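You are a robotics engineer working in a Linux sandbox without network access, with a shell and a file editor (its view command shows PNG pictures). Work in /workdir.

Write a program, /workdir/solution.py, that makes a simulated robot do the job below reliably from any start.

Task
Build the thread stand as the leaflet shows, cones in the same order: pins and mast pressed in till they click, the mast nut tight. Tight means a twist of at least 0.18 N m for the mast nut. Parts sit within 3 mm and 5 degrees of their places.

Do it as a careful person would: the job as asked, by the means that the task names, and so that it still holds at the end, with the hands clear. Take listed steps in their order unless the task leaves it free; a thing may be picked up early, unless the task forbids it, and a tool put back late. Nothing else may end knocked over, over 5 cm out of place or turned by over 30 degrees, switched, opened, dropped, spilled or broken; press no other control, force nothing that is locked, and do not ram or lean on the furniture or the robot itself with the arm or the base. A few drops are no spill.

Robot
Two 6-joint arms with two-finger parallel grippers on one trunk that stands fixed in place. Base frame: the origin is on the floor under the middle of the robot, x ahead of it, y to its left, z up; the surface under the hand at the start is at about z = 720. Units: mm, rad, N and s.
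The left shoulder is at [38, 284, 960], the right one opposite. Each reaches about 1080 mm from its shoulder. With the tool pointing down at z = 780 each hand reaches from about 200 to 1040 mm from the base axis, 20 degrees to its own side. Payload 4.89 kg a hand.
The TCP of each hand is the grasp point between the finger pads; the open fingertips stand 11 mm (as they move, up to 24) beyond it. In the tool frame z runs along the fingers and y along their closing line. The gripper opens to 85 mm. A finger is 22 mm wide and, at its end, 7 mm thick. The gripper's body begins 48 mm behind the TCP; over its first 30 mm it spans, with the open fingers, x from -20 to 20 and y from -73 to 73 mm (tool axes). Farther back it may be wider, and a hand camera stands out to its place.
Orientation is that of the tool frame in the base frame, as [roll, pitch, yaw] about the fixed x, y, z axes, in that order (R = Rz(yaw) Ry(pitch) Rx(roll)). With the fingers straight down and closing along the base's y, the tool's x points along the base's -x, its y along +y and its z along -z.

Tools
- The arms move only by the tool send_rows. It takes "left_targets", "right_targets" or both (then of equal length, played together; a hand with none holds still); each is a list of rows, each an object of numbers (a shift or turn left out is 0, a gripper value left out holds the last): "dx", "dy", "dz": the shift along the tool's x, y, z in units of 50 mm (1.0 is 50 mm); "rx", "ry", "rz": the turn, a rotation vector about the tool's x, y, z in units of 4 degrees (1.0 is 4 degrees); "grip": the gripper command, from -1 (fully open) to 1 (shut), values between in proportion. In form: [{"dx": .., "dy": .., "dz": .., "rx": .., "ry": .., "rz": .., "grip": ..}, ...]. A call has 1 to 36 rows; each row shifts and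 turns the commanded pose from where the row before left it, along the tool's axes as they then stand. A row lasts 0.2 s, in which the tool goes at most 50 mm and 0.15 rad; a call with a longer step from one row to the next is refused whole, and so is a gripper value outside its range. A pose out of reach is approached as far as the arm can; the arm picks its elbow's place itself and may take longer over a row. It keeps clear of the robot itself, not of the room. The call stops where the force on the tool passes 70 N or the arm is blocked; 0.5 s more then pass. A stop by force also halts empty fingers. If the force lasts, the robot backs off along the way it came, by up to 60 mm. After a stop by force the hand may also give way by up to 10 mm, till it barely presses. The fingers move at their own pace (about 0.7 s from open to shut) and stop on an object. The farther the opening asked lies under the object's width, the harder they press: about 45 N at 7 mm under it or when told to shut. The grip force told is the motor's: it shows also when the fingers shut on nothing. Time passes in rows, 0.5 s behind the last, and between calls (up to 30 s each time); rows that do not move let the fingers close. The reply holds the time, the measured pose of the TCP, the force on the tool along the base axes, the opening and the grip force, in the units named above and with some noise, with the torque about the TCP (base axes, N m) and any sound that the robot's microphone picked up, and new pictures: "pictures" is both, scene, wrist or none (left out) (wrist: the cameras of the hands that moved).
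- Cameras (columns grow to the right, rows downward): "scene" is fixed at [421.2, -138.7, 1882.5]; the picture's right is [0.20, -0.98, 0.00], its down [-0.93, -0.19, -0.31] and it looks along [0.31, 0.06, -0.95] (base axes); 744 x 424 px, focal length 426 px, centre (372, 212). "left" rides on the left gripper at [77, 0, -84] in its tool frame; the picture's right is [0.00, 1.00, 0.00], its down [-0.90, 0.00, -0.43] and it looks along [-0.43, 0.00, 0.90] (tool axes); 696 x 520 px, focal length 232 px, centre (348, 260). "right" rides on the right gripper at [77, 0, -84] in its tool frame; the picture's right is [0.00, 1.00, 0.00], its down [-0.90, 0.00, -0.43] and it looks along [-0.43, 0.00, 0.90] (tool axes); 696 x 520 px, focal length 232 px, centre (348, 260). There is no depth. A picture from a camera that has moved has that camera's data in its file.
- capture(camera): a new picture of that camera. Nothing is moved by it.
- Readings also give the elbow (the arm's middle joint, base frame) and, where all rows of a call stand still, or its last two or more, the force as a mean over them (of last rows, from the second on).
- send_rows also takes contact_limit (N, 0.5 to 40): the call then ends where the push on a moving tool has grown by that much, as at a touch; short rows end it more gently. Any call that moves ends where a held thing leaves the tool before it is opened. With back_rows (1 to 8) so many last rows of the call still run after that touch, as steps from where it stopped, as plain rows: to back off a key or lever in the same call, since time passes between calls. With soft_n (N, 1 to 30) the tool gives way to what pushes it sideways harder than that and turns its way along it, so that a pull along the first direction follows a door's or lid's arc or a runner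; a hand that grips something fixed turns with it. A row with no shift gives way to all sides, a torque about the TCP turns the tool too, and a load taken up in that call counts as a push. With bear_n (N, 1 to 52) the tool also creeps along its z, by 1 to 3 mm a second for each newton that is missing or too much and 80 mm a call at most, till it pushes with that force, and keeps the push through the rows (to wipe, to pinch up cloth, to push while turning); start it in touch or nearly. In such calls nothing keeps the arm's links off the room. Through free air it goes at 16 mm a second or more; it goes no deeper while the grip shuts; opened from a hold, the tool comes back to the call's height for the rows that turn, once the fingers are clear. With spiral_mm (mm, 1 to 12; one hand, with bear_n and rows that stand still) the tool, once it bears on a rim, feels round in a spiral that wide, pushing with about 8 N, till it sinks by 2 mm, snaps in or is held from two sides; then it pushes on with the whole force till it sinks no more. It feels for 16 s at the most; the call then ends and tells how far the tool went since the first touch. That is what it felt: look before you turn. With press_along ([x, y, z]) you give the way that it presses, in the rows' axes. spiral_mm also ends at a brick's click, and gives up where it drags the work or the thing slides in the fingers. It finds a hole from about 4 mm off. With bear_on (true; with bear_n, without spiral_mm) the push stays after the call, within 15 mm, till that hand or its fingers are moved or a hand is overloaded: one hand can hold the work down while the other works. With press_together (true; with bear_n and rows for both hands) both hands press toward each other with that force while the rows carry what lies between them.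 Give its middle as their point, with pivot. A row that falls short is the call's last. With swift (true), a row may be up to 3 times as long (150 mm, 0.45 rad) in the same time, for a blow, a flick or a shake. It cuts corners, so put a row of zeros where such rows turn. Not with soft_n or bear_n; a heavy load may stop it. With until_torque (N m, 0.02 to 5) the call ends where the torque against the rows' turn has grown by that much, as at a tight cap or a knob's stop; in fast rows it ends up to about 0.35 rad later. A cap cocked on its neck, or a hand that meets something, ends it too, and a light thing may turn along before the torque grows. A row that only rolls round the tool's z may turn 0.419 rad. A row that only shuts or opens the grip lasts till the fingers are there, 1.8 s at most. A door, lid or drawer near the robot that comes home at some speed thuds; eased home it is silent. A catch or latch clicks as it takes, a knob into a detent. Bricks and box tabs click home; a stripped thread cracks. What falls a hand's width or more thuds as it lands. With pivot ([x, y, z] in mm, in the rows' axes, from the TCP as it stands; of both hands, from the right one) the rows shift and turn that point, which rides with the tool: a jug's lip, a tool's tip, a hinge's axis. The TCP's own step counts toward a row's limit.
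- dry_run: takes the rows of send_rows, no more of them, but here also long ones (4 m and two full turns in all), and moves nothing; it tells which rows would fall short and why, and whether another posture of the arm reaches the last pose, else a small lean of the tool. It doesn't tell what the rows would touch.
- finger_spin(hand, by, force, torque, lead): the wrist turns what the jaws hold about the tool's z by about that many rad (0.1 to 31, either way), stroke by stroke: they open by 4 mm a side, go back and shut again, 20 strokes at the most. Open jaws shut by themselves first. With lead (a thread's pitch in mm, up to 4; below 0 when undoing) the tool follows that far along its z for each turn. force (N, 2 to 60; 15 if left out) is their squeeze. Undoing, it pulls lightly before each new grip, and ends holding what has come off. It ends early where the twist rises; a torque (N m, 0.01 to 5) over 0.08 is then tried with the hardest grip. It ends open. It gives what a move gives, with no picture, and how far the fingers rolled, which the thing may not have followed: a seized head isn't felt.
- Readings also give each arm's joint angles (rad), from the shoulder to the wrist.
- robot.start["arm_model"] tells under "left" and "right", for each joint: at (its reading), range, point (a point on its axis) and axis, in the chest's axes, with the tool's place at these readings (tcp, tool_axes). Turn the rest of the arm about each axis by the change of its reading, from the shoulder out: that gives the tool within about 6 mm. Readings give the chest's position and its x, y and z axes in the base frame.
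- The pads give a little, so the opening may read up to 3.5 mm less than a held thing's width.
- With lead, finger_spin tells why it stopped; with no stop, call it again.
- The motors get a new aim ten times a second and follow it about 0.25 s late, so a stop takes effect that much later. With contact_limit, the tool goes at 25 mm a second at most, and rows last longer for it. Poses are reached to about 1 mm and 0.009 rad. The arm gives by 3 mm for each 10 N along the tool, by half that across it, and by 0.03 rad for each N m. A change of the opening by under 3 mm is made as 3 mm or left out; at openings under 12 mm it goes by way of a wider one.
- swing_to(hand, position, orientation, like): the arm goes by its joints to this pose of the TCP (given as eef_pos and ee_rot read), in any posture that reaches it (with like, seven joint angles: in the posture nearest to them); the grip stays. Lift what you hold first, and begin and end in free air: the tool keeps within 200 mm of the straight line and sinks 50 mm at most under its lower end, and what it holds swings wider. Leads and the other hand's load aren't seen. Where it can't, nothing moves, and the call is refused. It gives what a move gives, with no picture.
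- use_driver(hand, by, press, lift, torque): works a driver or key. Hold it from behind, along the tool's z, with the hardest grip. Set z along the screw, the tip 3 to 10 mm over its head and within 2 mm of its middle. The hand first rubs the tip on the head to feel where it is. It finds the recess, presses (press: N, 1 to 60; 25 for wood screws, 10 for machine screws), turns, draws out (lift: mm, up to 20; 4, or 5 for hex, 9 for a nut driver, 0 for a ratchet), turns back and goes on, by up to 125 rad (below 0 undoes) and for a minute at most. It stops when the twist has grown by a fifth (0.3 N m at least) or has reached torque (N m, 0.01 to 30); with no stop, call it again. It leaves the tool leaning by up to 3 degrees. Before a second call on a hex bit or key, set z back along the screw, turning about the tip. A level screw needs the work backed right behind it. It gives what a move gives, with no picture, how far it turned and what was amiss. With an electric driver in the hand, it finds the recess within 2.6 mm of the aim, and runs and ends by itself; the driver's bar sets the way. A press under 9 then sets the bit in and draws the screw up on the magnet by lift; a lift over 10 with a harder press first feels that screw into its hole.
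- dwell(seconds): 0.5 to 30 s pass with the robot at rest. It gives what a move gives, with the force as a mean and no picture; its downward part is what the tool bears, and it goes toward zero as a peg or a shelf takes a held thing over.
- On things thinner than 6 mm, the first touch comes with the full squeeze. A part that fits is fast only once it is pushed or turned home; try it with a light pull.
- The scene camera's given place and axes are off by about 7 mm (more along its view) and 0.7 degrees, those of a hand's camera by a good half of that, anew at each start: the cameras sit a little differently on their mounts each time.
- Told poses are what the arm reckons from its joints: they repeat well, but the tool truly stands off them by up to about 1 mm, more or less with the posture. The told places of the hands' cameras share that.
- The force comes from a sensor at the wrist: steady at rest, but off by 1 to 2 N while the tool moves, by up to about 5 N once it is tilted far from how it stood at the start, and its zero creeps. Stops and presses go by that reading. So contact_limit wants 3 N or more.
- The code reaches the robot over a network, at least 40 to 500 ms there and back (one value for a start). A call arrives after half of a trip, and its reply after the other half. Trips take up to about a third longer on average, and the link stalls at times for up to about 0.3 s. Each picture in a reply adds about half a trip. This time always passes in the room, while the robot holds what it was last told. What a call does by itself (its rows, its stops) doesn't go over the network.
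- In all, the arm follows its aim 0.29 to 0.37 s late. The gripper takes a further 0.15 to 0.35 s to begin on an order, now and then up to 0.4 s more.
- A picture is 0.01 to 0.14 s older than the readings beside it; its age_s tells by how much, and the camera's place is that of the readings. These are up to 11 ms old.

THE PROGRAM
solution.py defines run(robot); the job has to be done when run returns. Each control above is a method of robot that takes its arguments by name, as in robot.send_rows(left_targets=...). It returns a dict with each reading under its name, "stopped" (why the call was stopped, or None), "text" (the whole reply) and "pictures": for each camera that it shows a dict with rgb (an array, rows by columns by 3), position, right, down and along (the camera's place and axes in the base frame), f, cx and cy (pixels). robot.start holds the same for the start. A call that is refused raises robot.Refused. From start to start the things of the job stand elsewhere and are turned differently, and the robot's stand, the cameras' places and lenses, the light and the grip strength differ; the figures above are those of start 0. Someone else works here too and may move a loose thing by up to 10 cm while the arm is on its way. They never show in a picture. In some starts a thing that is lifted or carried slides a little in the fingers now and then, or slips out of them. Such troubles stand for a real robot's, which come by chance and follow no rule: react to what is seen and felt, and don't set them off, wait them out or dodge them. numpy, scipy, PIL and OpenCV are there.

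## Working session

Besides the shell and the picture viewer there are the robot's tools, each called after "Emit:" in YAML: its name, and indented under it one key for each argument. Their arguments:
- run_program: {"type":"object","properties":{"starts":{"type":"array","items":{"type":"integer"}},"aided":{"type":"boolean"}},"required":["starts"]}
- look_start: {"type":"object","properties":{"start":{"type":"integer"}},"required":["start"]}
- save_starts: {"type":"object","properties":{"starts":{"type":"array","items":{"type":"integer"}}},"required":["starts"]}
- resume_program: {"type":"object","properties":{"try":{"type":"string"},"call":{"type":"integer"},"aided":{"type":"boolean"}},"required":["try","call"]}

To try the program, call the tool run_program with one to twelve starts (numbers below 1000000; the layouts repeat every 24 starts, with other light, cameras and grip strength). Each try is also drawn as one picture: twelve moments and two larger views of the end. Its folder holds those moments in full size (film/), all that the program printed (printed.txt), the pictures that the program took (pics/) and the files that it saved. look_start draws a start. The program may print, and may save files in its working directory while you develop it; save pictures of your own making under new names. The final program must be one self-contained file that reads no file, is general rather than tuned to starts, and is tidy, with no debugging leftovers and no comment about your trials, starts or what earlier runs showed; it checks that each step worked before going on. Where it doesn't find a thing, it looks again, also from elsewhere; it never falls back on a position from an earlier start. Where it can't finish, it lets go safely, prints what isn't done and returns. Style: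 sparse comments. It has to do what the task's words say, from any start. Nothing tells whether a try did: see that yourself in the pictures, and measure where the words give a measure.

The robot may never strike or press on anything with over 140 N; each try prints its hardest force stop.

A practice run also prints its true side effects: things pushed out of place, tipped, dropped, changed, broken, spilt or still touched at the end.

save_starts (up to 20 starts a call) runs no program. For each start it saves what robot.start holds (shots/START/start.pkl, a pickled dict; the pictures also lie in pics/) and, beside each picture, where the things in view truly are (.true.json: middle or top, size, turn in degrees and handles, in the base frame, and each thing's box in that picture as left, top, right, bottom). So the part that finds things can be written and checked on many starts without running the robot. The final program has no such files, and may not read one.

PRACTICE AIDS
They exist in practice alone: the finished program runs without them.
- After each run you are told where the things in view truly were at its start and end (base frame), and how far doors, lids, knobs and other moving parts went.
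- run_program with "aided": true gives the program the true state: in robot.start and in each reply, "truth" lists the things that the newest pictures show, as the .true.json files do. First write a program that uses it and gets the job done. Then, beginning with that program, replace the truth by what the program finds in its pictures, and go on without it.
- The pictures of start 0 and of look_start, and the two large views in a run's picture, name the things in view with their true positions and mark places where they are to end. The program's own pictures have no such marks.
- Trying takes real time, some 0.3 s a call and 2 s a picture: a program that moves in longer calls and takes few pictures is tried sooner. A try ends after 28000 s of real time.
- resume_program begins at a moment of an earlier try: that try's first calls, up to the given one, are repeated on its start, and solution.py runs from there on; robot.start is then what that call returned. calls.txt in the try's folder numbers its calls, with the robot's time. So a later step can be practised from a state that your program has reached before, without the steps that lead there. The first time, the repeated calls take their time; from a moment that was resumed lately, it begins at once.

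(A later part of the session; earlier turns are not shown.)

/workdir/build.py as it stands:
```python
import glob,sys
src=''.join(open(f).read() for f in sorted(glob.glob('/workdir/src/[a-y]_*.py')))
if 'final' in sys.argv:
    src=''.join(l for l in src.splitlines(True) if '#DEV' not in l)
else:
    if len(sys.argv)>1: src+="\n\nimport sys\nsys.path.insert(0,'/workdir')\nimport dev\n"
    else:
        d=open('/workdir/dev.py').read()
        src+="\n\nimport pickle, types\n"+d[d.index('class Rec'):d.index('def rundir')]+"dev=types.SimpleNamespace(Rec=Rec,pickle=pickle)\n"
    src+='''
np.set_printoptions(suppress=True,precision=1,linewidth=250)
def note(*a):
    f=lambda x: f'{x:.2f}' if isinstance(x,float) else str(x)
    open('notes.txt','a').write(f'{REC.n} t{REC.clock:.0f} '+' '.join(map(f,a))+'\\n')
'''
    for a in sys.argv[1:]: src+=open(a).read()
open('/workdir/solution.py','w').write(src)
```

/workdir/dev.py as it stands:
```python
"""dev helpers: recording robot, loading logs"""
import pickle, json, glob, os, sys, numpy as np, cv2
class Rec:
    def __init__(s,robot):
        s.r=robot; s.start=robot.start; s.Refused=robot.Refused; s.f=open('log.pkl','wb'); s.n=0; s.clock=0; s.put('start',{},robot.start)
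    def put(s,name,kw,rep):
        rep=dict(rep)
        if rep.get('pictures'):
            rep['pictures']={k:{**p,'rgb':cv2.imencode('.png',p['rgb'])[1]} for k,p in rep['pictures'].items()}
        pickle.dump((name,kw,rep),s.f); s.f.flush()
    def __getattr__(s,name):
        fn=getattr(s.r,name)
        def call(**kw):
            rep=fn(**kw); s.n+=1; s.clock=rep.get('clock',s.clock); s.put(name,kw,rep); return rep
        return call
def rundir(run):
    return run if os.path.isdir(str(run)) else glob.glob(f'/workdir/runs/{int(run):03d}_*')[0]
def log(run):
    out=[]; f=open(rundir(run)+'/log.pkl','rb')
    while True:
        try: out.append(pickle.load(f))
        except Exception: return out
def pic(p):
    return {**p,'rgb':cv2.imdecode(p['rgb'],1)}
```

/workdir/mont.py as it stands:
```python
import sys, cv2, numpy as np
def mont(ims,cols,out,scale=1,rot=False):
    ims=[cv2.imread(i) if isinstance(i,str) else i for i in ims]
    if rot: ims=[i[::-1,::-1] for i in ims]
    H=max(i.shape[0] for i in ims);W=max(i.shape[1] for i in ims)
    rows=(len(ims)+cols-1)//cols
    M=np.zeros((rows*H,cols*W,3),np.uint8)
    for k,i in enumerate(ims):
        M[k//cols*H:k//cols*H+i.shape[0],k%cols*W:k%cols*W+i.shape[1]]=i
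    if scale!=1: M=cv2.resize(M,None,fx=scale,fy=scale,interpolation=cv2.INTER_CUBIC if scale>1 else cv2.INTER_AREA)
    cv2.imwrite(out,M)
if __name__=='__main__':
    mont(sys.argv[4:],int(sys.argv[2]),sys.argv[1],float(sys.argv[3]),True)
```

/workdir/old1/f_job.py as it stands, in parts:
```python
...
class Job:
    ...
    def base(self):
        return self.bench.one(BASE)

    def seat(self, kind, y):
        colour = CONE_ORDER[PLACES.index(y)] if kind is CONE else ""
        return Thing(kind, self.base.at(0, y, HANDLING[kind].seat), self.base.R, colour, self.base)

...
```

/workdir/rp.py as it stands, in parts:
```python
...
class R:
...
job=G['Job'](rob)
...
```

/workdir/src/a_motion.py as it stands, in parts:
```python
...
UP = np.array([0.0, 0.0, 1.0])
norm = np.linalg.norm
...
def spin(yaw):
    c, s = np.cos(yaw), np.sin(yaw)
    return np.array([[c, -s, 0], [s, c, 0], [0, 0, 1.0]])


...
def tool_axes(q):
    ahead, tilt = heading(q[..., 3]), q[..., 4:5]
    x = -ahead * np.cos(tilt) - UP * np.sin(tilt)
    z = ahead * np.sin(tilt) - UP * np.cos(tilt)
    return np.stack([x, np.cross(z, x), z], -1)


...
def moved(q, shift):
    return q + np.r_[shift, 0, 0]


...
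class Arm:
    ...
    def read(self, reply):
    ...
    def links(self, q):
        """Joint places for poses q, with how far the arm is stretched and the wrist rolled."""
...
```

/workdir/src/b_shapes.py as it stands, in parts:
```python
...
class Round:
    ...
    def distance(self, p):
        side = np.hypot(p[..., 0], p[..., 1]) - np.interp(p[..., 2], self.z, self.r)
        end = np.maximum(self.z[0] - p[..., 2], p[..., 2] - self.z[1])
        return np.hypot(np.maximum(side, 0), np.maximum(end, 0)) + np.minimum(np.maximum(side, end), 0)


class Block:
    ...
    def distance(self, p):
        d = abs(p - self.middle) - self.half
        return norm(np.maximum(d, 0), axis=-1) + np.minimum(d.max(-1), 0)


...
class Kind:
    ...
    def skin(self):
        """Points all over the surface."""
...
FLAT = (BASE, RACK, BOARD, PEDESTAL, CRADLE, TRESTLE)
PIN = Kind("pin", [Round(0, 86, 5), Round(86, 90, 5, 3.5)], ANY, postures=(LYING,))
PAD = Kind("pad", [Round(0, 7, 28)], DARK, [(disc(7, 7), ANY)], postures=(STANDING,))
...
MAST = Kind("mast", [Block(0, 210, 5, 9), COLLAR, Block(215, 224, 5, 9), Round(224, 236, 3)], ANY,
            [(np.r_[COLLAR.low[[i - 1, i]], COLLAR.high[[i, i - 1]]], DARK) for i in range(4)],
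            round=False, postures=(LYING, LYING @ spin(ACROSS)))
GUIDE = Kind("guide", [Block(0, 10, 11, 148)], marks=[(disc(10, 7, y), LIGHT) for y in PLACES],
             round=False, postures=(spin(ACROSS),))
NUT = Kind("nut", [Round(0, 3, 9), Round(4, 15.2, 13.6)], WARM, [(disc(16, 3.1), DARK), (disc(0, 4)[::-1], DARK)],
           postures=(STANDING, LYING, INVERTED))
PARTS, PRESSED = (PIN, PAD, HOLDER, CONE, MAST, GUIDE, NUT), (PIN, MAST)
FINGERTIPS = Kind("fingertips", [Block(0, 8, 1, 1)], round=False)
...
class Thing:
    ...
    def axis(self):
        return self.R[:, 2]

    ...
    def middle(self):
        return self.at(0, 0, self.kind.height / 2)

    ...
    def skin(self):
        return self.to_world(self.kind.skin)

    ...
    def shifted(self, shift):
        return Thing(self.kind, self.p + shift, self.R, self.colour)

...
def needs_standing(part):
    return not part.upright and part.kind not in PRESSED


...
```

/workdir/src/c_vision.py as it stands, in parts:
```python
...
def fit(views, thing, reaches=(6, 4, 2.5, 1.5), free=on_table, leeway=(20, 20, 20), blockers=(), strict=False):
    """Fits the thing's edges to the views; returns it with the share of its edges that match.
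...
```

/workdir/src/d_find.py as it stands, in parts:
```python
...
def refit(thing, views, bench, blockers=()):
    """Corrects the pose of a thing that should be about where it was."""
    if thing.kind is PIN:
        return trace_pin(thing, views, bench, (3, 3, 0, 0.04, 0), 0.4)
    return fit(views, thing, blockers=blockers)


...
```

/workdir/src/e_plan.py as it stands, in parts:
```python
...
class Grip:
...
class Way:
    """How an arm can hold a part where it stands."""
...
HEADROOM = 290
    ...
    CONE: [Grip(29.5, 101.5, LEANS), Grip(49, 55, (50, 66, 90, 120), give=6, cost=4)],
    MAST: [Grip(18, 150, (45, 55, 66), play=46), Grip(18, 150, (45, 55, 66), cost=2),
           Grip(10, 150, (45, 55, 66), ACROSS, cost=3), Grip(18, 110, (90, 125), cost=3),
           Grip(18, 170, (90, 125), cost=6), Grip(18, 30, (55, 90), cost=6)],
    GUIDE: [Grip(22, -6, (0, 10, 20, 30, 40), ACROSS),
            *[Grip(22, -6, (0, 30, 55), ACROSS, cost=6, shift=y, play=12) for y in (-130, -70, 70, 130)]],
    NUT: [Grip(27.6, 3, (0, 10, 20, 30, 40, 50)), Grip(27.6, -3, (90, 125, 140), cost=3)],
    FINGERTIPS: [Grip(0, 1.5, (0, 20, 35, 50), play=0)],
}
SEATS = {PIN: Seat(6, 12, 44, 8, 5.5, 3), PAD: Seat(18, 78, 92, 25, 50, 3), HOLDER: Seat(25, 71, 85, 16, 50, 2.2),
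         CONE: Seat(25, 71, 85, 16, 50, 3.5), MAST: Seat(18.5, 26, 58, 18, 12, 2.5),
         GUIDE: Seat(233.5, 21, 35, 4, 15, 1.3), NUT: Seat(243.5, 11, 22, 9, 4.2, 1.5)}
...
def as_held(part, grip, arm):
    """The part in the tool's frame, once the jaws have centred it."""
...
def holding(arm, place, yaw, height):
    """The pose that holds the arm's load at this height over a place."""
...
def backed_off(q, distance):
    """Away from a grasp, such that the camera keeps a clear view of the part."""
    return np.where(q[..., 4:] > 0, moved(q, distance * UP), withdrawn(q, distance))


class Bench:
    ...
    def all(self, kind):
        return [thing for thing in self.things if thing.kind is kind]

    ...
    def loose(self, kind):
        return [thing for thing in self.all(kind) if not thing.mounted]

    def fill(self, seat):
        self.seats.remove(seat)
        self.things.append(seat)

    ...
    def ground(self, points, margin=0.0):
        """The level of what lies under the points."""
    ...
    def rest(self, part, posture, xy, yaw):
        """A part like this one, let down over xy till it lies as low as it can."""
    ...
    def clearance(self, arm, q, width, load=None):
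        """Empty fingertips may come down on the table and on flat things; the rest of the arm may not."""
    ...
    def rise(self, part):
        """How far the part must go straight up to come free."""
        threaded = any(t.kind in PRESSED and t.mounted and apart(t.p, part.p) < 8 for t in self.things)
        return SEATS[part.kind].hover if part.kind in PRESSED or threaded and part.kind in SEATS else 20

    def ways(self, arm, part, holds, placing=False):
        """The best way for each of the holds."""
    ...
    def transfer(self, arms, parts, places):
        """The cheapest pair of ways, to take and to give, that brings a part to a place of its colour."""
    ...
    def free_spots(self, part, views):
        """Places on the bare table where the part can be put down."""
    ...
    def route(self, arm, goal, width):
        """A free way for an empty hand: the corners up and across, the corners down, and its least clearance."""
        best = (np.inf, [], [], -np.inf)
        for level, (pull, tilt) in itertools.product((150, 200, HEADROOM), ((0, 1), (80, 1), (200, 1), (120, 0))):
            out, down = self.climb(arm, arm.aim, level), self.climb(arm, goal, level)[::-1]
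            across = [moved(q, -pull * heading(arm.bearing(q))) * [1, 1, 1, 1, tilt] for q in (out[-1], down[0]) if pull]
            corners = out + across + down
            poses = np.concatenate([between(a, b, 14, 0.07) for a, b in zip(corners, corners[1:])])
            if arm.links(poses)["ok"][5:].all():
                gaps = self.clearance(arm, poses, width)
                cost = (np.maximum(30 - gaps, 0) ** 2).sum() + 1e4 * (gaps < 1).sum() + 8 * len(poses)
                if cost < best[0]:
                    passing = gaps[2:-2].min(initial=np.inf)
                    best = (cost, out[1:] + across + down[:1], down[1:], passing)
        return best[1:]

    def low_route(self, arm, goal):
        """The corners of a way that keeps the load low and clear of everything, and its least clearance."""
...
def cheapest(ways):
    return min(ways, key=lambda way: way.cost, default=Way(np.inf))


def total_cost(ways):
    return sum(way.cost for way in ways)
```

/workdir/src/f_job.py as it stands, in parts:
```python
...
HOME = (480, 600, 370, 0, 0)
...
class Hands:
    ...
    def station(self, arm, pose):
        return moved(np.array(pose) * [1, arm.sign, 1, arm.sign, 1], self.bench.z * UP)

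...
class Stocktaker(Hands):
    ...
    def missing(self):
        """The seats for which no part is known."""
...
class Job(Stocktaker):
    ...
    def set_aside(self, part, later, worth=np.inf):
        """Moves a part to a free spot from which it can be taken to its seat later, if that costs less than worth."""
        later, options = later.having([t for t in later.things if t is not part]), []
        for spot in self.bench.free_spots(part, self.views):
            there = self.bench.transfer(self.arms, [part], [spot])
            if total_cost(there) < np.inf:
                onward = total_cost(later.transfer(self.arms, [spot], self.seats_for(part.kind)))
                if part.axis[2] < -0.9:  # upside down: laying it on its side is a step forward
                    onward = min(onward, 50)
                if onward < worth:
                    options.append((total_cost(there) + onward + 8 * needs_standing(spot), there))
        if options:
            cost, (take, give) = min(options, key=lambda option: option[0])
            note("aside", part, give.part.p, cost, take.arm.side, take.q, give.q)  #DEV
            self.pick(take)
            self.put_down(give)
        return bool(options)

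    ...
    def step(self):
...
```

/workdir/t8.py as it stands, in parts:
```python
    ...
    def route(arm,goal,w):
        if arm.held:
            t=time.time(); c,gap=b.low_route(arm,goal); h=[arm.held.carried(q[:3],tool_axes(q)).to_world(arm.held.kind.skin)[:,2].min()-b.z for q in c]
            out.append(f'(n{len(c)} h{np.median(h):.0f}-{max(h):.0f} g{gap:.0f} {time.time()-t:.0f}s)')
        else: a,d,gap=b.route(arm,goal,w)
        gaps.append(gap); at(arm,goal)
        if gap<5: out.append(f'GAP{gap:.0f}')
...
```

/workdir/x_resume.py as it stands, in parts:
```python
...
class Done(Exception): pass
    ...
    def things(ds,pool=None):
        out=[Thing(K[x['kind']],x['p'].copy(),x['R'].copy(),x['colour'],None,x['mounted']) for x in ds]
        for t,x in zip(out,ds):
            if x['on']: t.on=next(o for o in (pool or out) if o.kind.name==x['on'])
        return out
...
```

View /workdir/v/a.png

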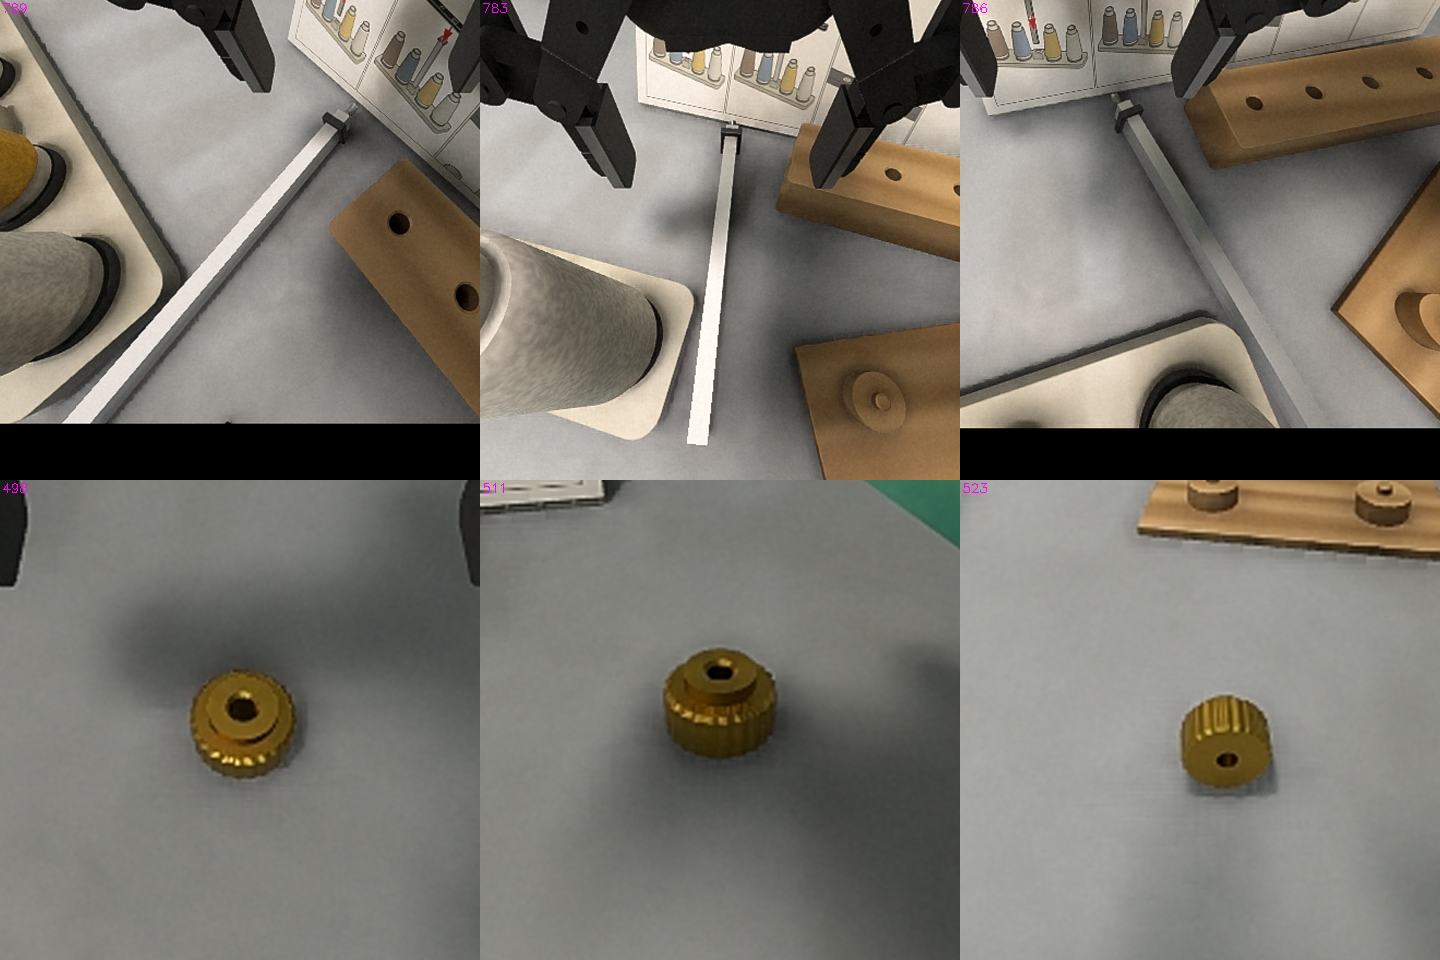

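```bash
cd /workdir && python - <<'E'
def sub(f,a,b,n=1):
    s=open(f).read(); assert s.count(a)==n,(f,a,s.count(a)); open(f,'w').write(s.replace(a,b))
A,B,C,D,E_,F=[f'src/{x}.py' for x in 'a_motion b_shapes c_vision d_find e_plan f_job'.split()]
sub(E_,'''        best = (np.inf, [], [], -np.inf)
        for level, (pull, tilt) in itertools.product((150, 200, HEADROOM), ((0, 1), (80, 1), (200, 1), (120, 0))):
''','''        routes, detours = [], ((0, 1), (80, 1), (200, 1), (120, 0), (-120, 0))
        for level, (pull, tilt) in itertools.product((150, 200, HEADROOM), detours):
''')
sub(E_,'''            if arm.links(poses)["ok"][5:].all():
                gaps = self.clearance(arm, poses, width)
                cost = (np.maximum(30 - gaps, 0) ** 2).sum() + 1e4 * (gaps < 1).sum() + 8 * len(poses)
                if cost < best[0]:
                    passing = gaps[2:-2].min(initial=np.inf)
                    best = (cost, out[1:] + across + down[:1], down[1:], passing)
        return best[1:]
''','''            gaps, strained = self.clearance(arm, poses, width), ~arm.links(poses)["ok"][5:]
            cost = (np.maximum(30 - gaps, 0) ** 2).sum() + 1e4 * ((gaps < 1).sum() + strained.sum()) + 8 * len(poses)
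            routes.append((cost, out[1:] + across + down[:1], down[1:], gaps[2:-2].min(initial=np.inf)))
        return min(routes, key=lambda route: route[0])[1:]
''')
s=open(E_).read(); i=s.index('    MAST: [Grip(18'); j=s.index('    GUIDE: [Grip')
s=s[:i]+'''    MAST: [Grip(18, 150, (45, 55, 66), play=46), Grip(18, 150, (45, 55, 66), cost=2),
           Grip(10, 150, (45, 55, 66), ACROSS, cost=3),
           *[Grip(width, floor, (60, 90, 125), turn, cost=3 + abs(floor - 110) / 20, play=16)
             for width, turn in ((18, 0), (10, ACROSS)) for floor in (10, 60, 110, 175)]],
'''+s[j:]
open(E_,'w').write(s)
sub(D,'''    return fit(views, thing, blockers=blockers)
''','''    found = fit(views, thing, blockers=blockers)
    if found[1] < 0.4 and not thing.upright:  # it may have rolled
        found = fit(views, thing, (16, 10, 6, 3, 1.5), blockers=blockers)
    return found
''')
E
sed -n 40,60p t8.py; cat rp1.log; ps aux | grep rp.py | head -2 | cut -c1-100
```

```text
    for a in j.arms: a.table=720; a.jaws=lambda w:None; at(a,j.station(a,HOME))
    for m in j.missing(): b.seats.remove(m); out.append(f'no {m}')
    try:
        for n in range(60):
            if b.seats: j.step()
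    except Trouble as t: out.append(str(t))
    return f'{i:2d} '+' '.join(out)+f' {time.time()-t0:.0f}s gap{min(gaps):.0f}'
if __name__=='__main__':
    ids=[int(a) for a in sys.argv[1:]] or range(24)
    with Pool(2) as p:
        for l in p.imap(sim,ids): print(l,flush=True)
agent    10916  0.0  0.0   4320  2672 ?        S    03:23   0:00 grep rp.py
```

```bash
cd /workdir && cat > t54.py <<'E'
# planner sweep over random resting poses. argv: kinds(comma) n layouts...
from t8 import *
import core,os
cv2.setNumThreads(1)
K={k.name:k for k in PARTS}
class Fin(Exception): pass
def at(arm,q): arm.q=q.copy(); arm.aim=q.copy(); arm.p=q[:3].copy(); arm.R=tool_axes(q)
def staged(i,kind,rng):
    j=job(i); b=j.bench
    for a in j.arms: a.table=720; a.jaws=lambda w:None; at(a,j.station(a,HOME))
    for m in j.missing(): b.seats.remove(m)
    n=sum(s.kind is kind for s in b.seats); k=rng.integers(n)
    while True:
        s=b.seats[0]; part=next(t for t in b.loose(s.kind) if str(t)==str(s)); b.things.remove(part)
        if s.kind is kind:
            if k==0: return j,part,s
            k-=1
        b.fill(s)
def sample(j,part,seat,rng):
    b=j.bench; kind=part.kind
    for _ in range(300):
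        u=rng.uniform(0,1); post=kind.postures[rng.integers(len(kind.postures))]
        xy=part.p[:2]*(1-u)+seat.p[:2]*u+rng.normal(size=2)*(50 if kind in(MAST,GUIDE,PAD) else 75)
        t=b.rest(part,post,xy,rng.uniform(-np.pi,np.pi)); sk=t.skin
        if sk[:,0].max()>b.wall or sk[:,0].min()<400 or abs(sk[:,1]).max()>620: continue
        slope=abs(np.arcsin((t.R@post.T)[2,0]))
        if slope>(0.3 if kind in(MAST,GUIDE,PIN,PAD) else .05): continue
        if min(o.distance(sk+UP).min() for o in b.things if not(o.kind in FLAT))>0 and min(o.distance(sk+UP*.5).min() for o in b.things if o.kind in FLAT)>-3: return t
def solve(j,t):
    b=j.bench; out=[]; b.things.append(t); j.strays.append(t); j.prepared_for=t.kind
    def pick(way):
        arm=way.arm; arm.width=way.hold[0].opening
        for a in j.arms: at(a,j.station(a,HOME))
        g=b.route(arm,backed_off(way.q,70),arm.width)[2]
        if g<0: out.append(f'RGAP{g:.0f}')
        at(arm,way.q); arm.width=way.hold[0].width
        arm.held,arm.hold=as_held(way.part,way.hold[0],arm),way.hold; b.things.remove(way.part); at(arm,moved(way.q,UP*b.rise(way.part))); j.c=way.cost
    def put(way,h):
        arm=way.arm; g=b.low_route(arm,holding(arm,way.part,way.q[3],h))[1]
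        if g<0: out.append(f'GAP{g:.0f}')
        arm.held=None
    def put_down(way): put(way,25); b.things.append(way.part); j.strays.append(way.part); out.append(f'aside({way.part.kind.name[:2]} {j.c+way.cost:.0f})')
    def mount(arm):
        way=cheapest(w for s in b.seats if str(s)==str(arm.held) for w in b.ways(arm,s,[arm.hold],True))
        put(way,SEATS[way.part.kind].hover); out.append(f'ok{j.c+way.cost:.0f}'); raise Fin
    def shove(part):
        shoves=[s for arm in j.arms for s in b.shoves(arm,part)]
        way,stroke=min(shoves,key=lambda s:s[0].cost,default=(Way(np.inf),None))
        if way.cost==np.inf: return False
        b.things.remove(part); post=min(part.kind.postures,key=lambda p:min(norm(spin(y)@p-part.R) for y in np.radians(np.arange(0,360,5))))
        n=part.shifted(stroke*(1-12/norm(stroke))); n.p[2]+=b.ground(n.skin).max()-n.skin[:,2].min()
        b.things.append(n); j.strays.append(n); out.append(f'shove{norm(stroke):.0f}'); return True
    j.pick,j.put_down,j.mount,j.shove=pick,put_down,mount,shove
    try:
        for n in range(6): j.step()
        out.append('FAIL loop')
    except Fin: pass
    except Trouble as e: out.append('FAIL')
    return ' '.join(out)
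def make(i,name,seed):
    rng=np.random.default_rng([i,seed,len(name),ord(name[0])]); j,part,seat=staged(i,K[name],rng); return j,sample(j,part,seat,rng)
def one(a):
    j,t=make(*a); t0=time.time()
    if t is None: return f'{a} none'
    d=f'{a} {(t.middle-j.base.p).round()} at {t.middle[:2].round()} ax{t.axis.round(1)} y{t.R[2,1]:.0f}'
    return f'{d} -> {solve(j,t)} {time.time()-t0:.0f}s'
if __name__=='__main__':
    if os.environ.get('CASES'): jobs=eval(os.environ['CASES'])
    else: jobs=[(i,name,s) for name in sys.argv[1].split(',') for i in ([int(a) for a in sys.argv[3:]] or range(24)) for s in range(int(sys.argv[2]))]
    with Pool(2) as p:
        for l in p.imap(one,jobs): print(l,flush=True)
E
pkill -f "rp.py 028_start150"; OMP_NUM_THREADS=1 timeout 560 python t54.py mast 2 > mc_mast.log 2>&1; cat mc_mast.log | cut -c1-150
```

```text
(0, 'mast', 0) [  55. -119.   11.] at [ 851. -198.] ax[-0.2 -1.   0. ] y1 -> aside(ma 19) ok9 14s
(0, 'mast', 1) [  87. -175.   41.] at [ 883. -254.] ax[ 0.6 -0.8  0.1] y0 -> ok8 2s
(1, 'mast', 0) [  52. -258.   35.] at [ 799. -338.] ax[ 0.8 -0.5  0.1] y0 -> ok10 1s
(1, 'mast', 1) [ 118. -284.   49.] at [ 865. -364.] ax[ 0.8 -0.6  0.2] y1 -> aside(ma 9) ok9 15s
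(2, 'mast', 0) [  62. -269.   30.] at [ 858. -200.] ax[-0.7  0.7 -0.2] y0 -> ok15 2s
(2, 'mast', 1) [  21. -423.   13.] at [ 817. -354.] ax[-0.1 -1.   0. ] y1 -> ok9 2s
(3, 'mast', 0) [  57. -121.   20.] at [ 854. -201.] ax[-0.6 -0.8  0.1] y0 -> aside(ma 14) ok3 16s
(3, 'mast', 1) [ -18. -201.   11.] at [ 779. -281.] ax[-0.7  0.7  0. ] y1 -> aside(ma 12) ok9 13s
(4, 'mast', 0) [  40. -333.   13.] at [ 837. -312.] ax[ 0.3 -0.9  0. ] y1 -> aside(ma 16) ok9 15s
(4, 'mast', 1) [  89. -280.   32.] at [ 885. -259.] ax[-0.3  0.9 -0.2] y0 -> ok23 2s
(5, 'mast', 0) [  18. -340.   13.] at [ 815. -320.] ax[-0.6  0.8  0. ] y1 -> ok14 1s
(5, 'mast', 1) [ 121. -332.   51.] at [ 917. -311.] ax[ 0.3 -1.   0. ] y1 -> ok19 2s
(6, 'mast', 0) [65. 23. 15.] at [811.  -7.] ax[ 0.2 -1.  -0.1] y0 -> ok15 1s
(6, 'mast', 1) [32. 23. 27.] at [778.  -7.] ax[-1.  -0.1  0.1] y1 -> aside(ma 13) ok9 10s
(7, 'mast', 0) [  56. -267.   27.] at [ 802. -197.] ax[-0.6 -0.7 -0.2] y0 -> ok5 2s
(7, 'mast', 1) [ -19. -259.   24.] at [ 726. -189.] ax[ 0.9 -0.3 -0.1] y1 -> aside(ma 8) ok9 15s
(8, 'mast', 0) [ 55. -85.  17.] at [ 802. -165.] ax[-0.   1.   0.1] y0 -> aside(ma 36) ok3 17s
(8, 'mast', 1) [  83. -345.   42.] at [ 830. -425.] ax[-0.9  0.2 -0.3] y1 -> aside(ma 10) ok9 18s
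(9, 'mast', 0) [ 101. -362.   46.] at [ 848. -291.] ax[ 0.3 -1.   0. ] y0 -> ok6 2s
(9, 'mast', 1) [  51. -453.   11.] at [ 798. -382.] ax[-0.2 -1.   0. ] y1 -> ok9 2s
(10, 'mast', 0) [ 127. -354.   45.] at [ 874. -435.] ax[-0.3  1.   0. ] y0 -> ok6 2s
(10, 'mast', 1) [  93. -246.   45.] at [ 841. -327.] ax[1.  0.1 0.2] y1 -> aside(ma 9) ok9 16s
(11, 'mast', 0) [ 154. -387.   49.] at [ 951. -418.] ax[ 0.2 -1.   0. ] y1 -> ok24 2s
(11, 'mast', 1) [111. -83.  11.] at [ 907. -114.] ax[0.5 0.9 0. ] y1 -> aside(ma 7) ok9 14s
(12, 'mast', 0) [157.  82.  11.] at [854. -48.] ax[ 1.  -0.1  0. ] y1 -> aside(ma 6) ok9 17s
(12, 'mast', 1) [ -47. -203.    7.] at [ 651. -332.] ax[ 0.9 -0.4  0. ] y0 -> ok6 2s
(13, 'mast', 0) [  48. -341.   40.] at [ 845. -472.] ax[-0.9  0.4 -0.1] y1 -> ok10 2s
(13, 'mast', 1) [ 110. -196.   47.] at [ 906. -326.] ax[ 1.  -0.2  0.2] y1 -> aside(ma 11) ok9 15s
(14, 'mast', 0) [  78. -125.   41.] at [ 874. -105.] ax[ 0.4 -0.9  0.1] y1 -> ok12 2s
(14, 'mast', 1) [  64. -235.   20.] at [ 860. -215.] ax[-0.5 -0.8  0.1] y0 -> ok3 1s
(15, 'mast', 0) [  69. -299.   38.] at [ 865. -330.] ax[-0.5  0.8 -0.3] y0 -> ok18 2s
(15, 'mast', 1) [  23. -299.   31.] at [ 819. -329.] ax[-0.6  0.8 -0.1] y1 -> ok26 1s
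(16, 'mast', 0) [  87. -197.   35.] at [ 885. -278.] ax[ 0.2 -1.   0.2] y1 -> ok13 2s
(16, 'mast', 1) [  80. -158.   13.] at [ 877. -240.] ax[-0.8 -0.6  0. ] y1 -> aside(ma 12) ok9 12s
(17, 'mast', 0) [  48. -277.   37.] at [ 843. -257.] ax[-0.7 -0.7 -0.2] y1 -> ok14 2s
(17, 'mast', 1) [ 135. -329.   45.] at [ 931. -310.] ax[-0.6 -0.8  0. ] y0 -> ok6 1s
(18, 'mast', 0) [ 102. -204.   35.] at [ 899. -133.] ax[ 0.  -1.   0.3] y0 -> ok5 1s
(18, 'mast', 1) [ -25. -181.   26.] at [ 772. -110.] ax[ 0.3 -1.  -0.1] y1 -> ok14 2s
(19, 'mast', 0) [  69. -303.   17.] at [ 816. -382.] ax[-0.4  0.9  0.1] y0 -> ok7 2s
(19, 'mast', 1) [ 80. -21.  31.] at [ 827. -101.] ax[ 1.  -0.2 -0.2] y0 -> aside(ma 7) ok3 9s
(20, 'mast', 0) [ 116. -324.   49.] at [ 911. -304.] ax[-0.6 -0.8  0. ] y1 -> ok14 2s
(20, 'mast', 1) [  66. -323.   40.] at [ 862. -303.] ax[ 0.9 -0.2  0.2] y1 -> aside(ma 9) ok9 17s
(21, 'mast', 0) [  22. -226.   23.] at [ 768. -255.] ax[-0.2 -1.  -0.1] y1 -> ok14 2s
(21, 'mast', 1) [ 100. -118.   36.] at [ 846. -148.] ax[ 0.1 -1.   0.2] y1 -> ok13 2s
(22, 'mast', 0) [  22. -195.   23.] at [ 768. -177.] ax[-0.4 -0.9  0. ] y0 -> ok4 2s
(22, 'mast', 1) [ -74. -215.    7.] at [ 672. -197.] ax[-1.  -0.1  0. ] y0 -> ok7 2s
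(23, 'mast', 0) [  66. -340.   36.] at [ 913. -370.] ax[0.8 0.6 0.2] y0 -> ok19 1s
(23, 'mast', 1) [  22. -311.   24.] at [ 869. -341.] ax[ 0.6 -0.8  0.2] y0 -> ok6 1s
```

```bash
cd /workdir && (OMP_NUM_THREADS=1 python t54.py nut,guide,cone,holder,pad,pin 2 > mc_all.log 2>&1); for k in nut guide cone holder pad pin; do echo $k $(grep "'$k'" mc_all.log | wc -l) aside $(grep "'$k'" mc_all.log | grep -c aside) shove $(grep "'$k'" mc_all.log | grep -c shove); done; grep "FAIL\|GAP\|shove\|none\|Error" mc_all.log | cut -c1-170
```

```text
Still running in the background as job /tmp/bash_jobs.1000/1942c7c2c549 (pid 10956).
```

```bash
cat /tmp/bash_jobs.1000/1942c7c2c549/stdout /tmp/bash_jobs.1000/1942c7c2c549/stderr
```

```text
nut 48 aside 30 shove 9
guide 48 aside 10 shove 0
cone 48 aside 0 shove 0
holder 48 aside 23 shove 2
pad 48 aside 1 shove 0
pin 48 aside 9 shove 0
(0, 'nut', 1) [  65. -302.   14.] at [ 861. -381.] ax[ 0.9 -0.5  0. ] y0 -> shove57 shove57 shove57 shove57 shove57 shove57 FAIL loop 39s
(2, 'nut', 0) [  79. -285.   14.] at [ 874. -216.] ax[ 0.9 -0.5  0. ] y0 -> shove102 shove57 shove57 FAIL 22s
(3, 'nut', 0) [-67.  27.   8.] at [729. -54.] ax[0. 0. 1.] y0 -> RGAP-4 ok5 1s
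(6, 'nut', 1) [ 103. -498.   14.] at [ 849. -528.] ax[0.9 0.5 0. ] y0 -> shove57 shove57 shove57 shove57 shove57 shove57 FAIL loop 48s
(7, 'nut', 0) [   9. -236.   14.] at [ 754. -166.] ax[-0.1  1.   0. ] y0 -> shove57 shove57 shove57 shove57 shove57 shove57 FAIL loop 52s
(9, 'nut', 1) [ 62. 110.  14.] at [810. 181.] ax[-0.1 -1.   0. ] y0 -> shove102 shove57 shove57 shove57 aside(nu 12) FAIL loop 28s
(10, 'nut', 0) [-145.  -48.   14.] at [ 603. -129.] ax[1.  0.1 0. ] y0 -> shove57 shove57 shove57 shove57 shove57 shove57 FAIL loop 52s
(10, 'nut', 1) [ -33. -104.   32.] at [ 715. -185.] ax[-0.1 -1.   0. ] y0 -> FAIL 3s
(15, 'nut', 1) [27. -5. 26.] at [823. -36.] ax[ 0. -0. -1.] y0 -> FAIL 4s
(19, 'nut', 0) [  56. -108.    8.] at [ 804. -188.] ax[0. 0. 1.] y0 -> GAP-7 aside(nu 6) ok0 12s
(20, 'nut', 1) [ 79. -30.  14.] at [875. -10.] ax[0.3 0.9 0. ] y0 -> FAIL 3s
(21, 'nut', 0) [ 72. -62.  14.] at [819. -92.] ax[-0.4 -0.9  0. ] y0 -> shove57 aside(nu 15) ok0 14s
(21, 'nut', 1) [-60. -67.  14.] at [687. -96.] ax[0.4 0.9 0. ] y0 -> shove57 shove57 aside(nu 12) ok0 27s
(22, 'nut', 1) [ 29. -88.  26.] at [775. -70.] ax[0. 0. 1.] y0 -> FAIL 8s
(23, 'nut', 0) [ -11. -444.    8.] at [ 835. -474.] ax[-0. -0. -1.] y0 -> aside(nu 10) shove57 shove57 shove57 shove57 shove57 FAIL loop 119s
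(23, 'nut', 1) [-93. -75.   8.] at [ 753. -105.] ax[0. 0. 1.] y0 -> FAIL 17s
(8, 'guide', 0) [-76.  22.   8.] at [672. -58.] ax[-0.  0.  1.] y-0 -> GAP-1 ok19 2s
(9, 'guide', 0) [-51. -30.  38.] at [696.  41.] ax[-0.2 -0.1  1. ] y0 -> GAP-0 aside(gu 10) ok0 10s
(13, 'guide', 1) [-24.  17.  43.] at [ 773. -114.] ax[-0.2  0.1  1. ] y-0 -> GAP-0 aside(gu 15) ok0 11s
(8, 'holder', 0) [31. 13. 38.] at [778. -68.] ax[ 0. -0. -1.] y0 -> shove57 aside(ho 14) aside(ho 5) ok0 30s
(22, 'holder', 0) [23. 94. 38.] at [769. 113.] ax[ 0.  0. -1.] y0 -> shove102 aside(ho 12) aside(ho 5) ok0 38s
```

```bash
cd /workdir && python - <<'E'
def sub(f,a,b,n=1):
    s=open(f).read(); assert s.count(a)==n,(f,a,s.count(a)); open(f,'w').write(s.replace(a,b))
A,B,C,D,E_,F=[f'src/{x}.py' for x in 'a_motion b_shapes c_vision d_find e_plan f_job'.split()]
sub(F,'''        for spot in self.bench.free_spots(part, self.views):
            there = self.bench.transfer(self.arms, [part], [spot])
''','''        spots = list(self.bench.free_spots(part, self.views))
        for spot in spots:
            there = self.bench.transfer(self.arms, [part], [spot])
''')
sub(F,'''                if part.axis[2] < -0.9:  # upside down: laying it on its side is a step forward
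                    onward = min(onward, 50)
''','''                if onward == np.inf and needs_standing(spot):  # it can be stood up in a further move
                    onward = 30 + total_cost(later.transfer(self.arms, [spot], [s for s in spots if s.upright]))
''')
E
C=$(grep "'nut'" mc_all.log | grep "FAIL\|shove\|aside.*aside" | sed 's/) .*/),/' | tr -d '\n'); CASES="[$C]" OMP_NUM_THREADS=1 timeout 570 python t54.py | cut -c1-170
```

```text
(0, 'nut', 0) [125.  87.   8.] at [921.   8.] ax[-0. -0. -1.] y0 -> aside(nu 9) aside(nu 3) ok0 48s
(0, 'nut', 1) [  65. -302.   14.] at [ 861. -381.] ax[ 0.9 -0.5  0. ] y0 -> aside(nu 9) aside(nu 3) ok0 41s
(1, 'nut', 0) [-196. -144.    8.] at [ 550. -224.] ax[-0. -0. -1.] y0 -> aside(nu 9) aside(nu 3) ok0 49s
(2, 'nut', 0) [  79. -285.   14.] at [ 874. -216.] ax[ 0.9 -0.5  0. ] y0 -> aside(nu 10) aside(nu 3) ok0 35s
(4, 'nut', 0) [ -31. -228.   12.] at [ 766. -208.] ax[-0. -0. -1.] y0 -> aside(nu 12) aside(nu 3) ok0 48s
(5, 'nut', 0) [-124. -373.    8.] at [ 672. -353.] ax[-0. -0. -1.] y0 -> aside(nu 10) aside(nu 3) ok0 39s
(5, 'nut', 1) [ 106. -447.   48.] at [ 902. -427.] ax[ 0.  0. -1.] y0 -> aside(nu 12) aside(nu 3) ok0 42s
(6, 'nut', 1) [ 103. -498.   14.] at [ 849. -528.] ax[0.9 0.5 0. ] y0 -> aside(nu 7) aside(nu 3) ok0 42s
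(7, 'nut', 0) [   9. -236.   14.] at [ 754. -166.] ax[-0.1  1.   0. ] y0 -> aside(nu 11) aside(nu 3) ok0 48s
(8, 'nut', 1) [-36.  -5.  26.] at [711. -86.] ax[-0.  0. -1.] y0 -> aside(nu 13) aside(nu 3) ok0 49s
(9, 'nut', 1) [ 62. 110.  14.] at [810. 181.] ax[-0.1 -1.   0. ] y0 -> shove102 aside(nu 9) aside(nu 3) ok0 51s
(10, 'nut', 0) [-145.  -48.   14.] at [ 603. -129.] ax[1.  0.1 0. ] y0 -> aside(nu 9) aside(nu 3) ok0 49s
(10, 'nut', 1) [ -33. -104.   32.] at [ 715. -185.] ax[-0.1 -1.   0. ] y0 -> FAIL 5s
(12, 'nut', 0) [-203. -258.    8.] at [ 494. -388.] ax[-0.  0. -1.] y0 -> aside(nu 9) aside(nu 3) ok0 47s
(13, 'nut', 1) [ -87. -132.    8.] at [ 710. -262.] ax[-0. -0. -1.] y0 -> aside(nu 9) aside(nu 3) ok0 46s
(15, 'nut', 1) [27. -5. 26.] at [823. -36.] ax[ 0. -0. -1.] y0 -> FAIL 6s
(16, 'nut', 0) [111.  40.   8.] at [908. -41.] ax[ 0. -0. -1.] y0 -> aside(nu 10) aside(nu 3) ok0 50s
(16, 'nut', 1) [-181. -334.    8.] at [ 617. -415.] ax[ 0. -0. -1.] y0 -> aside(nu 9) aside(nu 3) ok0 49s
(17, 'nut', 1) [  62. -311.    8.] at [ 858. -291.] ax[ 0. -0. -1.] y0 -> aside(nu 11) aside(nu 3) ok0 54s
(18, 'nut', 0) [  31. -222.   12.] at [ 828. -151.] ax[ 0. -0. -1.] y0 -> aside(nu 12) aside(nu 3) ok0 45s
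(20, 'nut', 0) [122. -41.   8.] at [917. -21.] ax[ 0. -0. -1.] y0 -> aside(nu 10) aside(nu 3) ok0 44s
(20, 'nut', 1) [ 79. -30.  14.] at [875. -10.] ax[0.3 0.9 0. ] y0 -> FAIL 4s
(21, 'nut', 0) [ 72. -62.  14.] at [819. -92.] ax[-0.4 -0.9  0. ] y0 -> shove57 aside(nu 15) ok0 35s
(21, 'nut', 1) [-60. -67.  14.] at [687. -96.] ax[0.4 0.9 0. ] y0 -> aside(nu 18) aside(nu 3) ok0 33s
(22, 'nut', 0) [ 169. -575.    8.] at [ 916. -556.] ax[-0.  0. -1.] y0 -> aside(nu 9) aside(nu 3) ok0 37s
(22, 'nut', 1) [ 29. -88.  26.] at [775. -70.] ax[0. 0. 1.] y0 -> FAIL 9s
```

```bash
cd /workdir && python - <<'E'
def sub(f,a,b,n=1):
    s=open(f).read(); assert s.count(a)==n,(f,a,s.count(a)); open(f,'w').write(s.replace(a,b))
A,B,C,D,E_,F=[f'src/{x}.py' for x in 'a_motion b_shapes c_vision d_find e_plan f_job'.split()]
sub(E_,'''    NUT: [Grip(27.6, 3, (0, 10, 20, 30, 40, 50)), Grip(27.6, -3, (90, 125, 140), cost=3)],
    FINGERTIPS: [Grip(0, 1.5, (0, 20, 35, 50), play=0)],
''','''    NUT: [Grip(27.6, 3, (0, 10, 20, 30, 40, 50)), Grip(27.6, -3, (90, 125, 140), cost=3),
          Grip(27.6, -3, (25, 45, 65, 115, 135, 160), cost=8, play=10)],
    FINGERTIPS: [Grip(0, 1.5, (0, 20, 35, 50, 65), play=0)],
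''')
E
CASES="[(10,'nut',1),(15,'nut',1),(20,'nut',1),(22,'nut',1),(23,'nut',0),(23,'nut',1)]" OMP_NUM_THREADS=1 timeout 570 python t54.py | cut -c1-170
```

```text
(10, 'nut', 1) [ -33. -104.   32.] at [ 715. -185.] ax[-0.1 -1.   0. ] y0 -> FAIL 7s
(15, 'nut', 1) [27. -5. 26.] at [823. -36.] ax[ 0. -0. -1.] y0 -> FAIL 11s
(20, 'nut', 1) [ 79. -30.  14.] at [875. -10.] ax[0.3 0.9 0. ] y0 -> FAIL 5s
(22, 'nut', 1) [ 29. -88.  26.] at [775. -70.] ax[0. 0. 1.] y0 -> FAIL 14s
(23, 'nut', 0) [ -11. -444.    8.] at [ 835. -474.] ax[-0. -0. -1.] y0 -> aside(nu 10) aside(nu 3) aside(nu 3) aside(nu 3) aside(nu 3) aside(nu 3) FAIL loop 229s
(23, 'nut', 1) [-93. -75.   8.] at [ 753. -105.] ax[0. 0. 1.] y0 -> aside(nu 7) aside(nu 3) aside(nu 3) aside(nu 3) aside(nu 3) aside(nu 3) FAIL loop 221s
```

```bash
cd /workdir && cat x_inject.py; cat t28.py
```

```text
import os, random
START=int(os.getcwd().split('start')[-1]); RNG=random.Random(START)
PLANS=[({PIN:.35,MAST:1,NUT:1},0),({CONE:.3,GUIDE:1,NUT:.5},0)]
ODDS,STOP=PLANS[START%2]; LIMIT=2600
_carry=Hands.carry; LAST=[None]
def carry(self,arm,goal):
    key=len(self.bench.seats)
    if RNG.random()<ODDS.get(arm.held.kind,0)*(1 if key!=LAST[0] else .15):
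        LAST[0]=key
        corners=[arm.aim,*self.bench.low_route(arm,goal)[0]]
        poses=np.concatenate([between(a,b,26) for a,b in zip(corners,corners[1:])])[:36]
        k=RNG.randrange(max(len(poses)-2,1)); rows=arm.rows(poses[:k+4]); rows[k]['grip']=1-(arm.hold[0].width+6)/42.5
        note('INJECT',arm.held,arm.held.carried(poses[min(k+1,len(poses)-1),:3],tool_axes(poses[min(k+1,len(poses)-1)])).p)
        arm.send(rows); arm.wait(1); arm.shut_width=99
        self.move(arm,arm.aim)
    _carry(self,arm,goal)
Hands.carry=carry
_step=Job.step
class Done(Exception): pass
def step(self):
    if len(self.bench.seats)<=STOP and STOP or REC.clock>LIMIT: raise Done
    _step(self)
Job.step=step
_run=run
def run(robot):
    try: _run(robot)
    except Done: print('stopped')
import sys,glob,re
for d in sorted(glob.glob(f'/workdir/runs/{sys.argv[1]}*'),key=lambda d:int(d.split('start')[-1])):
    if len(sys.argv)>2 and d.split('start')[-1] not in sys.argv[2:]: continue
    print('==',d.split('/')[-1]); last=None
    for l in open(d+'/notes.txt'):
        w=l.split(); k=w[2] if len(w)>2 else ''
        if k not in('INJECT','LOST','TROUBLE','recognised','aside','make','pruned','tight','drag','stop','shove') or 'slipped out' in l: continue
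        if k=='LOST' and last=='INJECT' or k=='stop' and 'left the tool' in l: continue
        last=k; l=re.sub(r'\s+',' ',l.strip()); l=re.sub(r'(\d{2,})\.\d*',r'\1',l).replace('[ ','[').replace(' ]',']').replace('recognised','rec').replace('TROUBLE the','!!').replace(' False','')
        if k=='aside': l=l[:l.index(']')+12]
        print(' ',re.sub(r' t\d+','',l,count=1)[:110])
```

```bash
cd /workdir && sed -i 's/^PLANS=.*/PLANS=[({MAST:1,NUT:1},0),({MAST:1,GUIDE:.7,NUT:1},0)]/; s/LIMIT=2600/LIMIT=2500/' x_inject.py && cp x_inject.py x_inject029.py && python build.py x_inject.py && rm -rf old7 && cp -r src old7 && OMP_NUM_THREADS=1 timeout 500 python t8.py 13 23 | sed 's/([^)]*)//g' | cut -c1-330
```

```text
13  pir0/1  pir0/1  pir0/1  pir20/2  par0/5  par0/5  par0/5  par0/5  hol0/0  hol0/1  hor10/1  hol20/1  col-10/1  col20/1  cor30/2  cor50/7  mar45/3  gur0/2  nur0/0 53s gap15
23 DRAG  [guide>[ 631. -130.] 5]  pir20/2  pir-10/2  pir10/2  pir20/2  par0/5  par0/5  par0/5  par10/6  hol0/0  hor0/0  hol0/0  hol40/3  col10/1  col10/1  col20/1  col30/2  mar45/3  gur10/1  nur0/1 40s gap15
```

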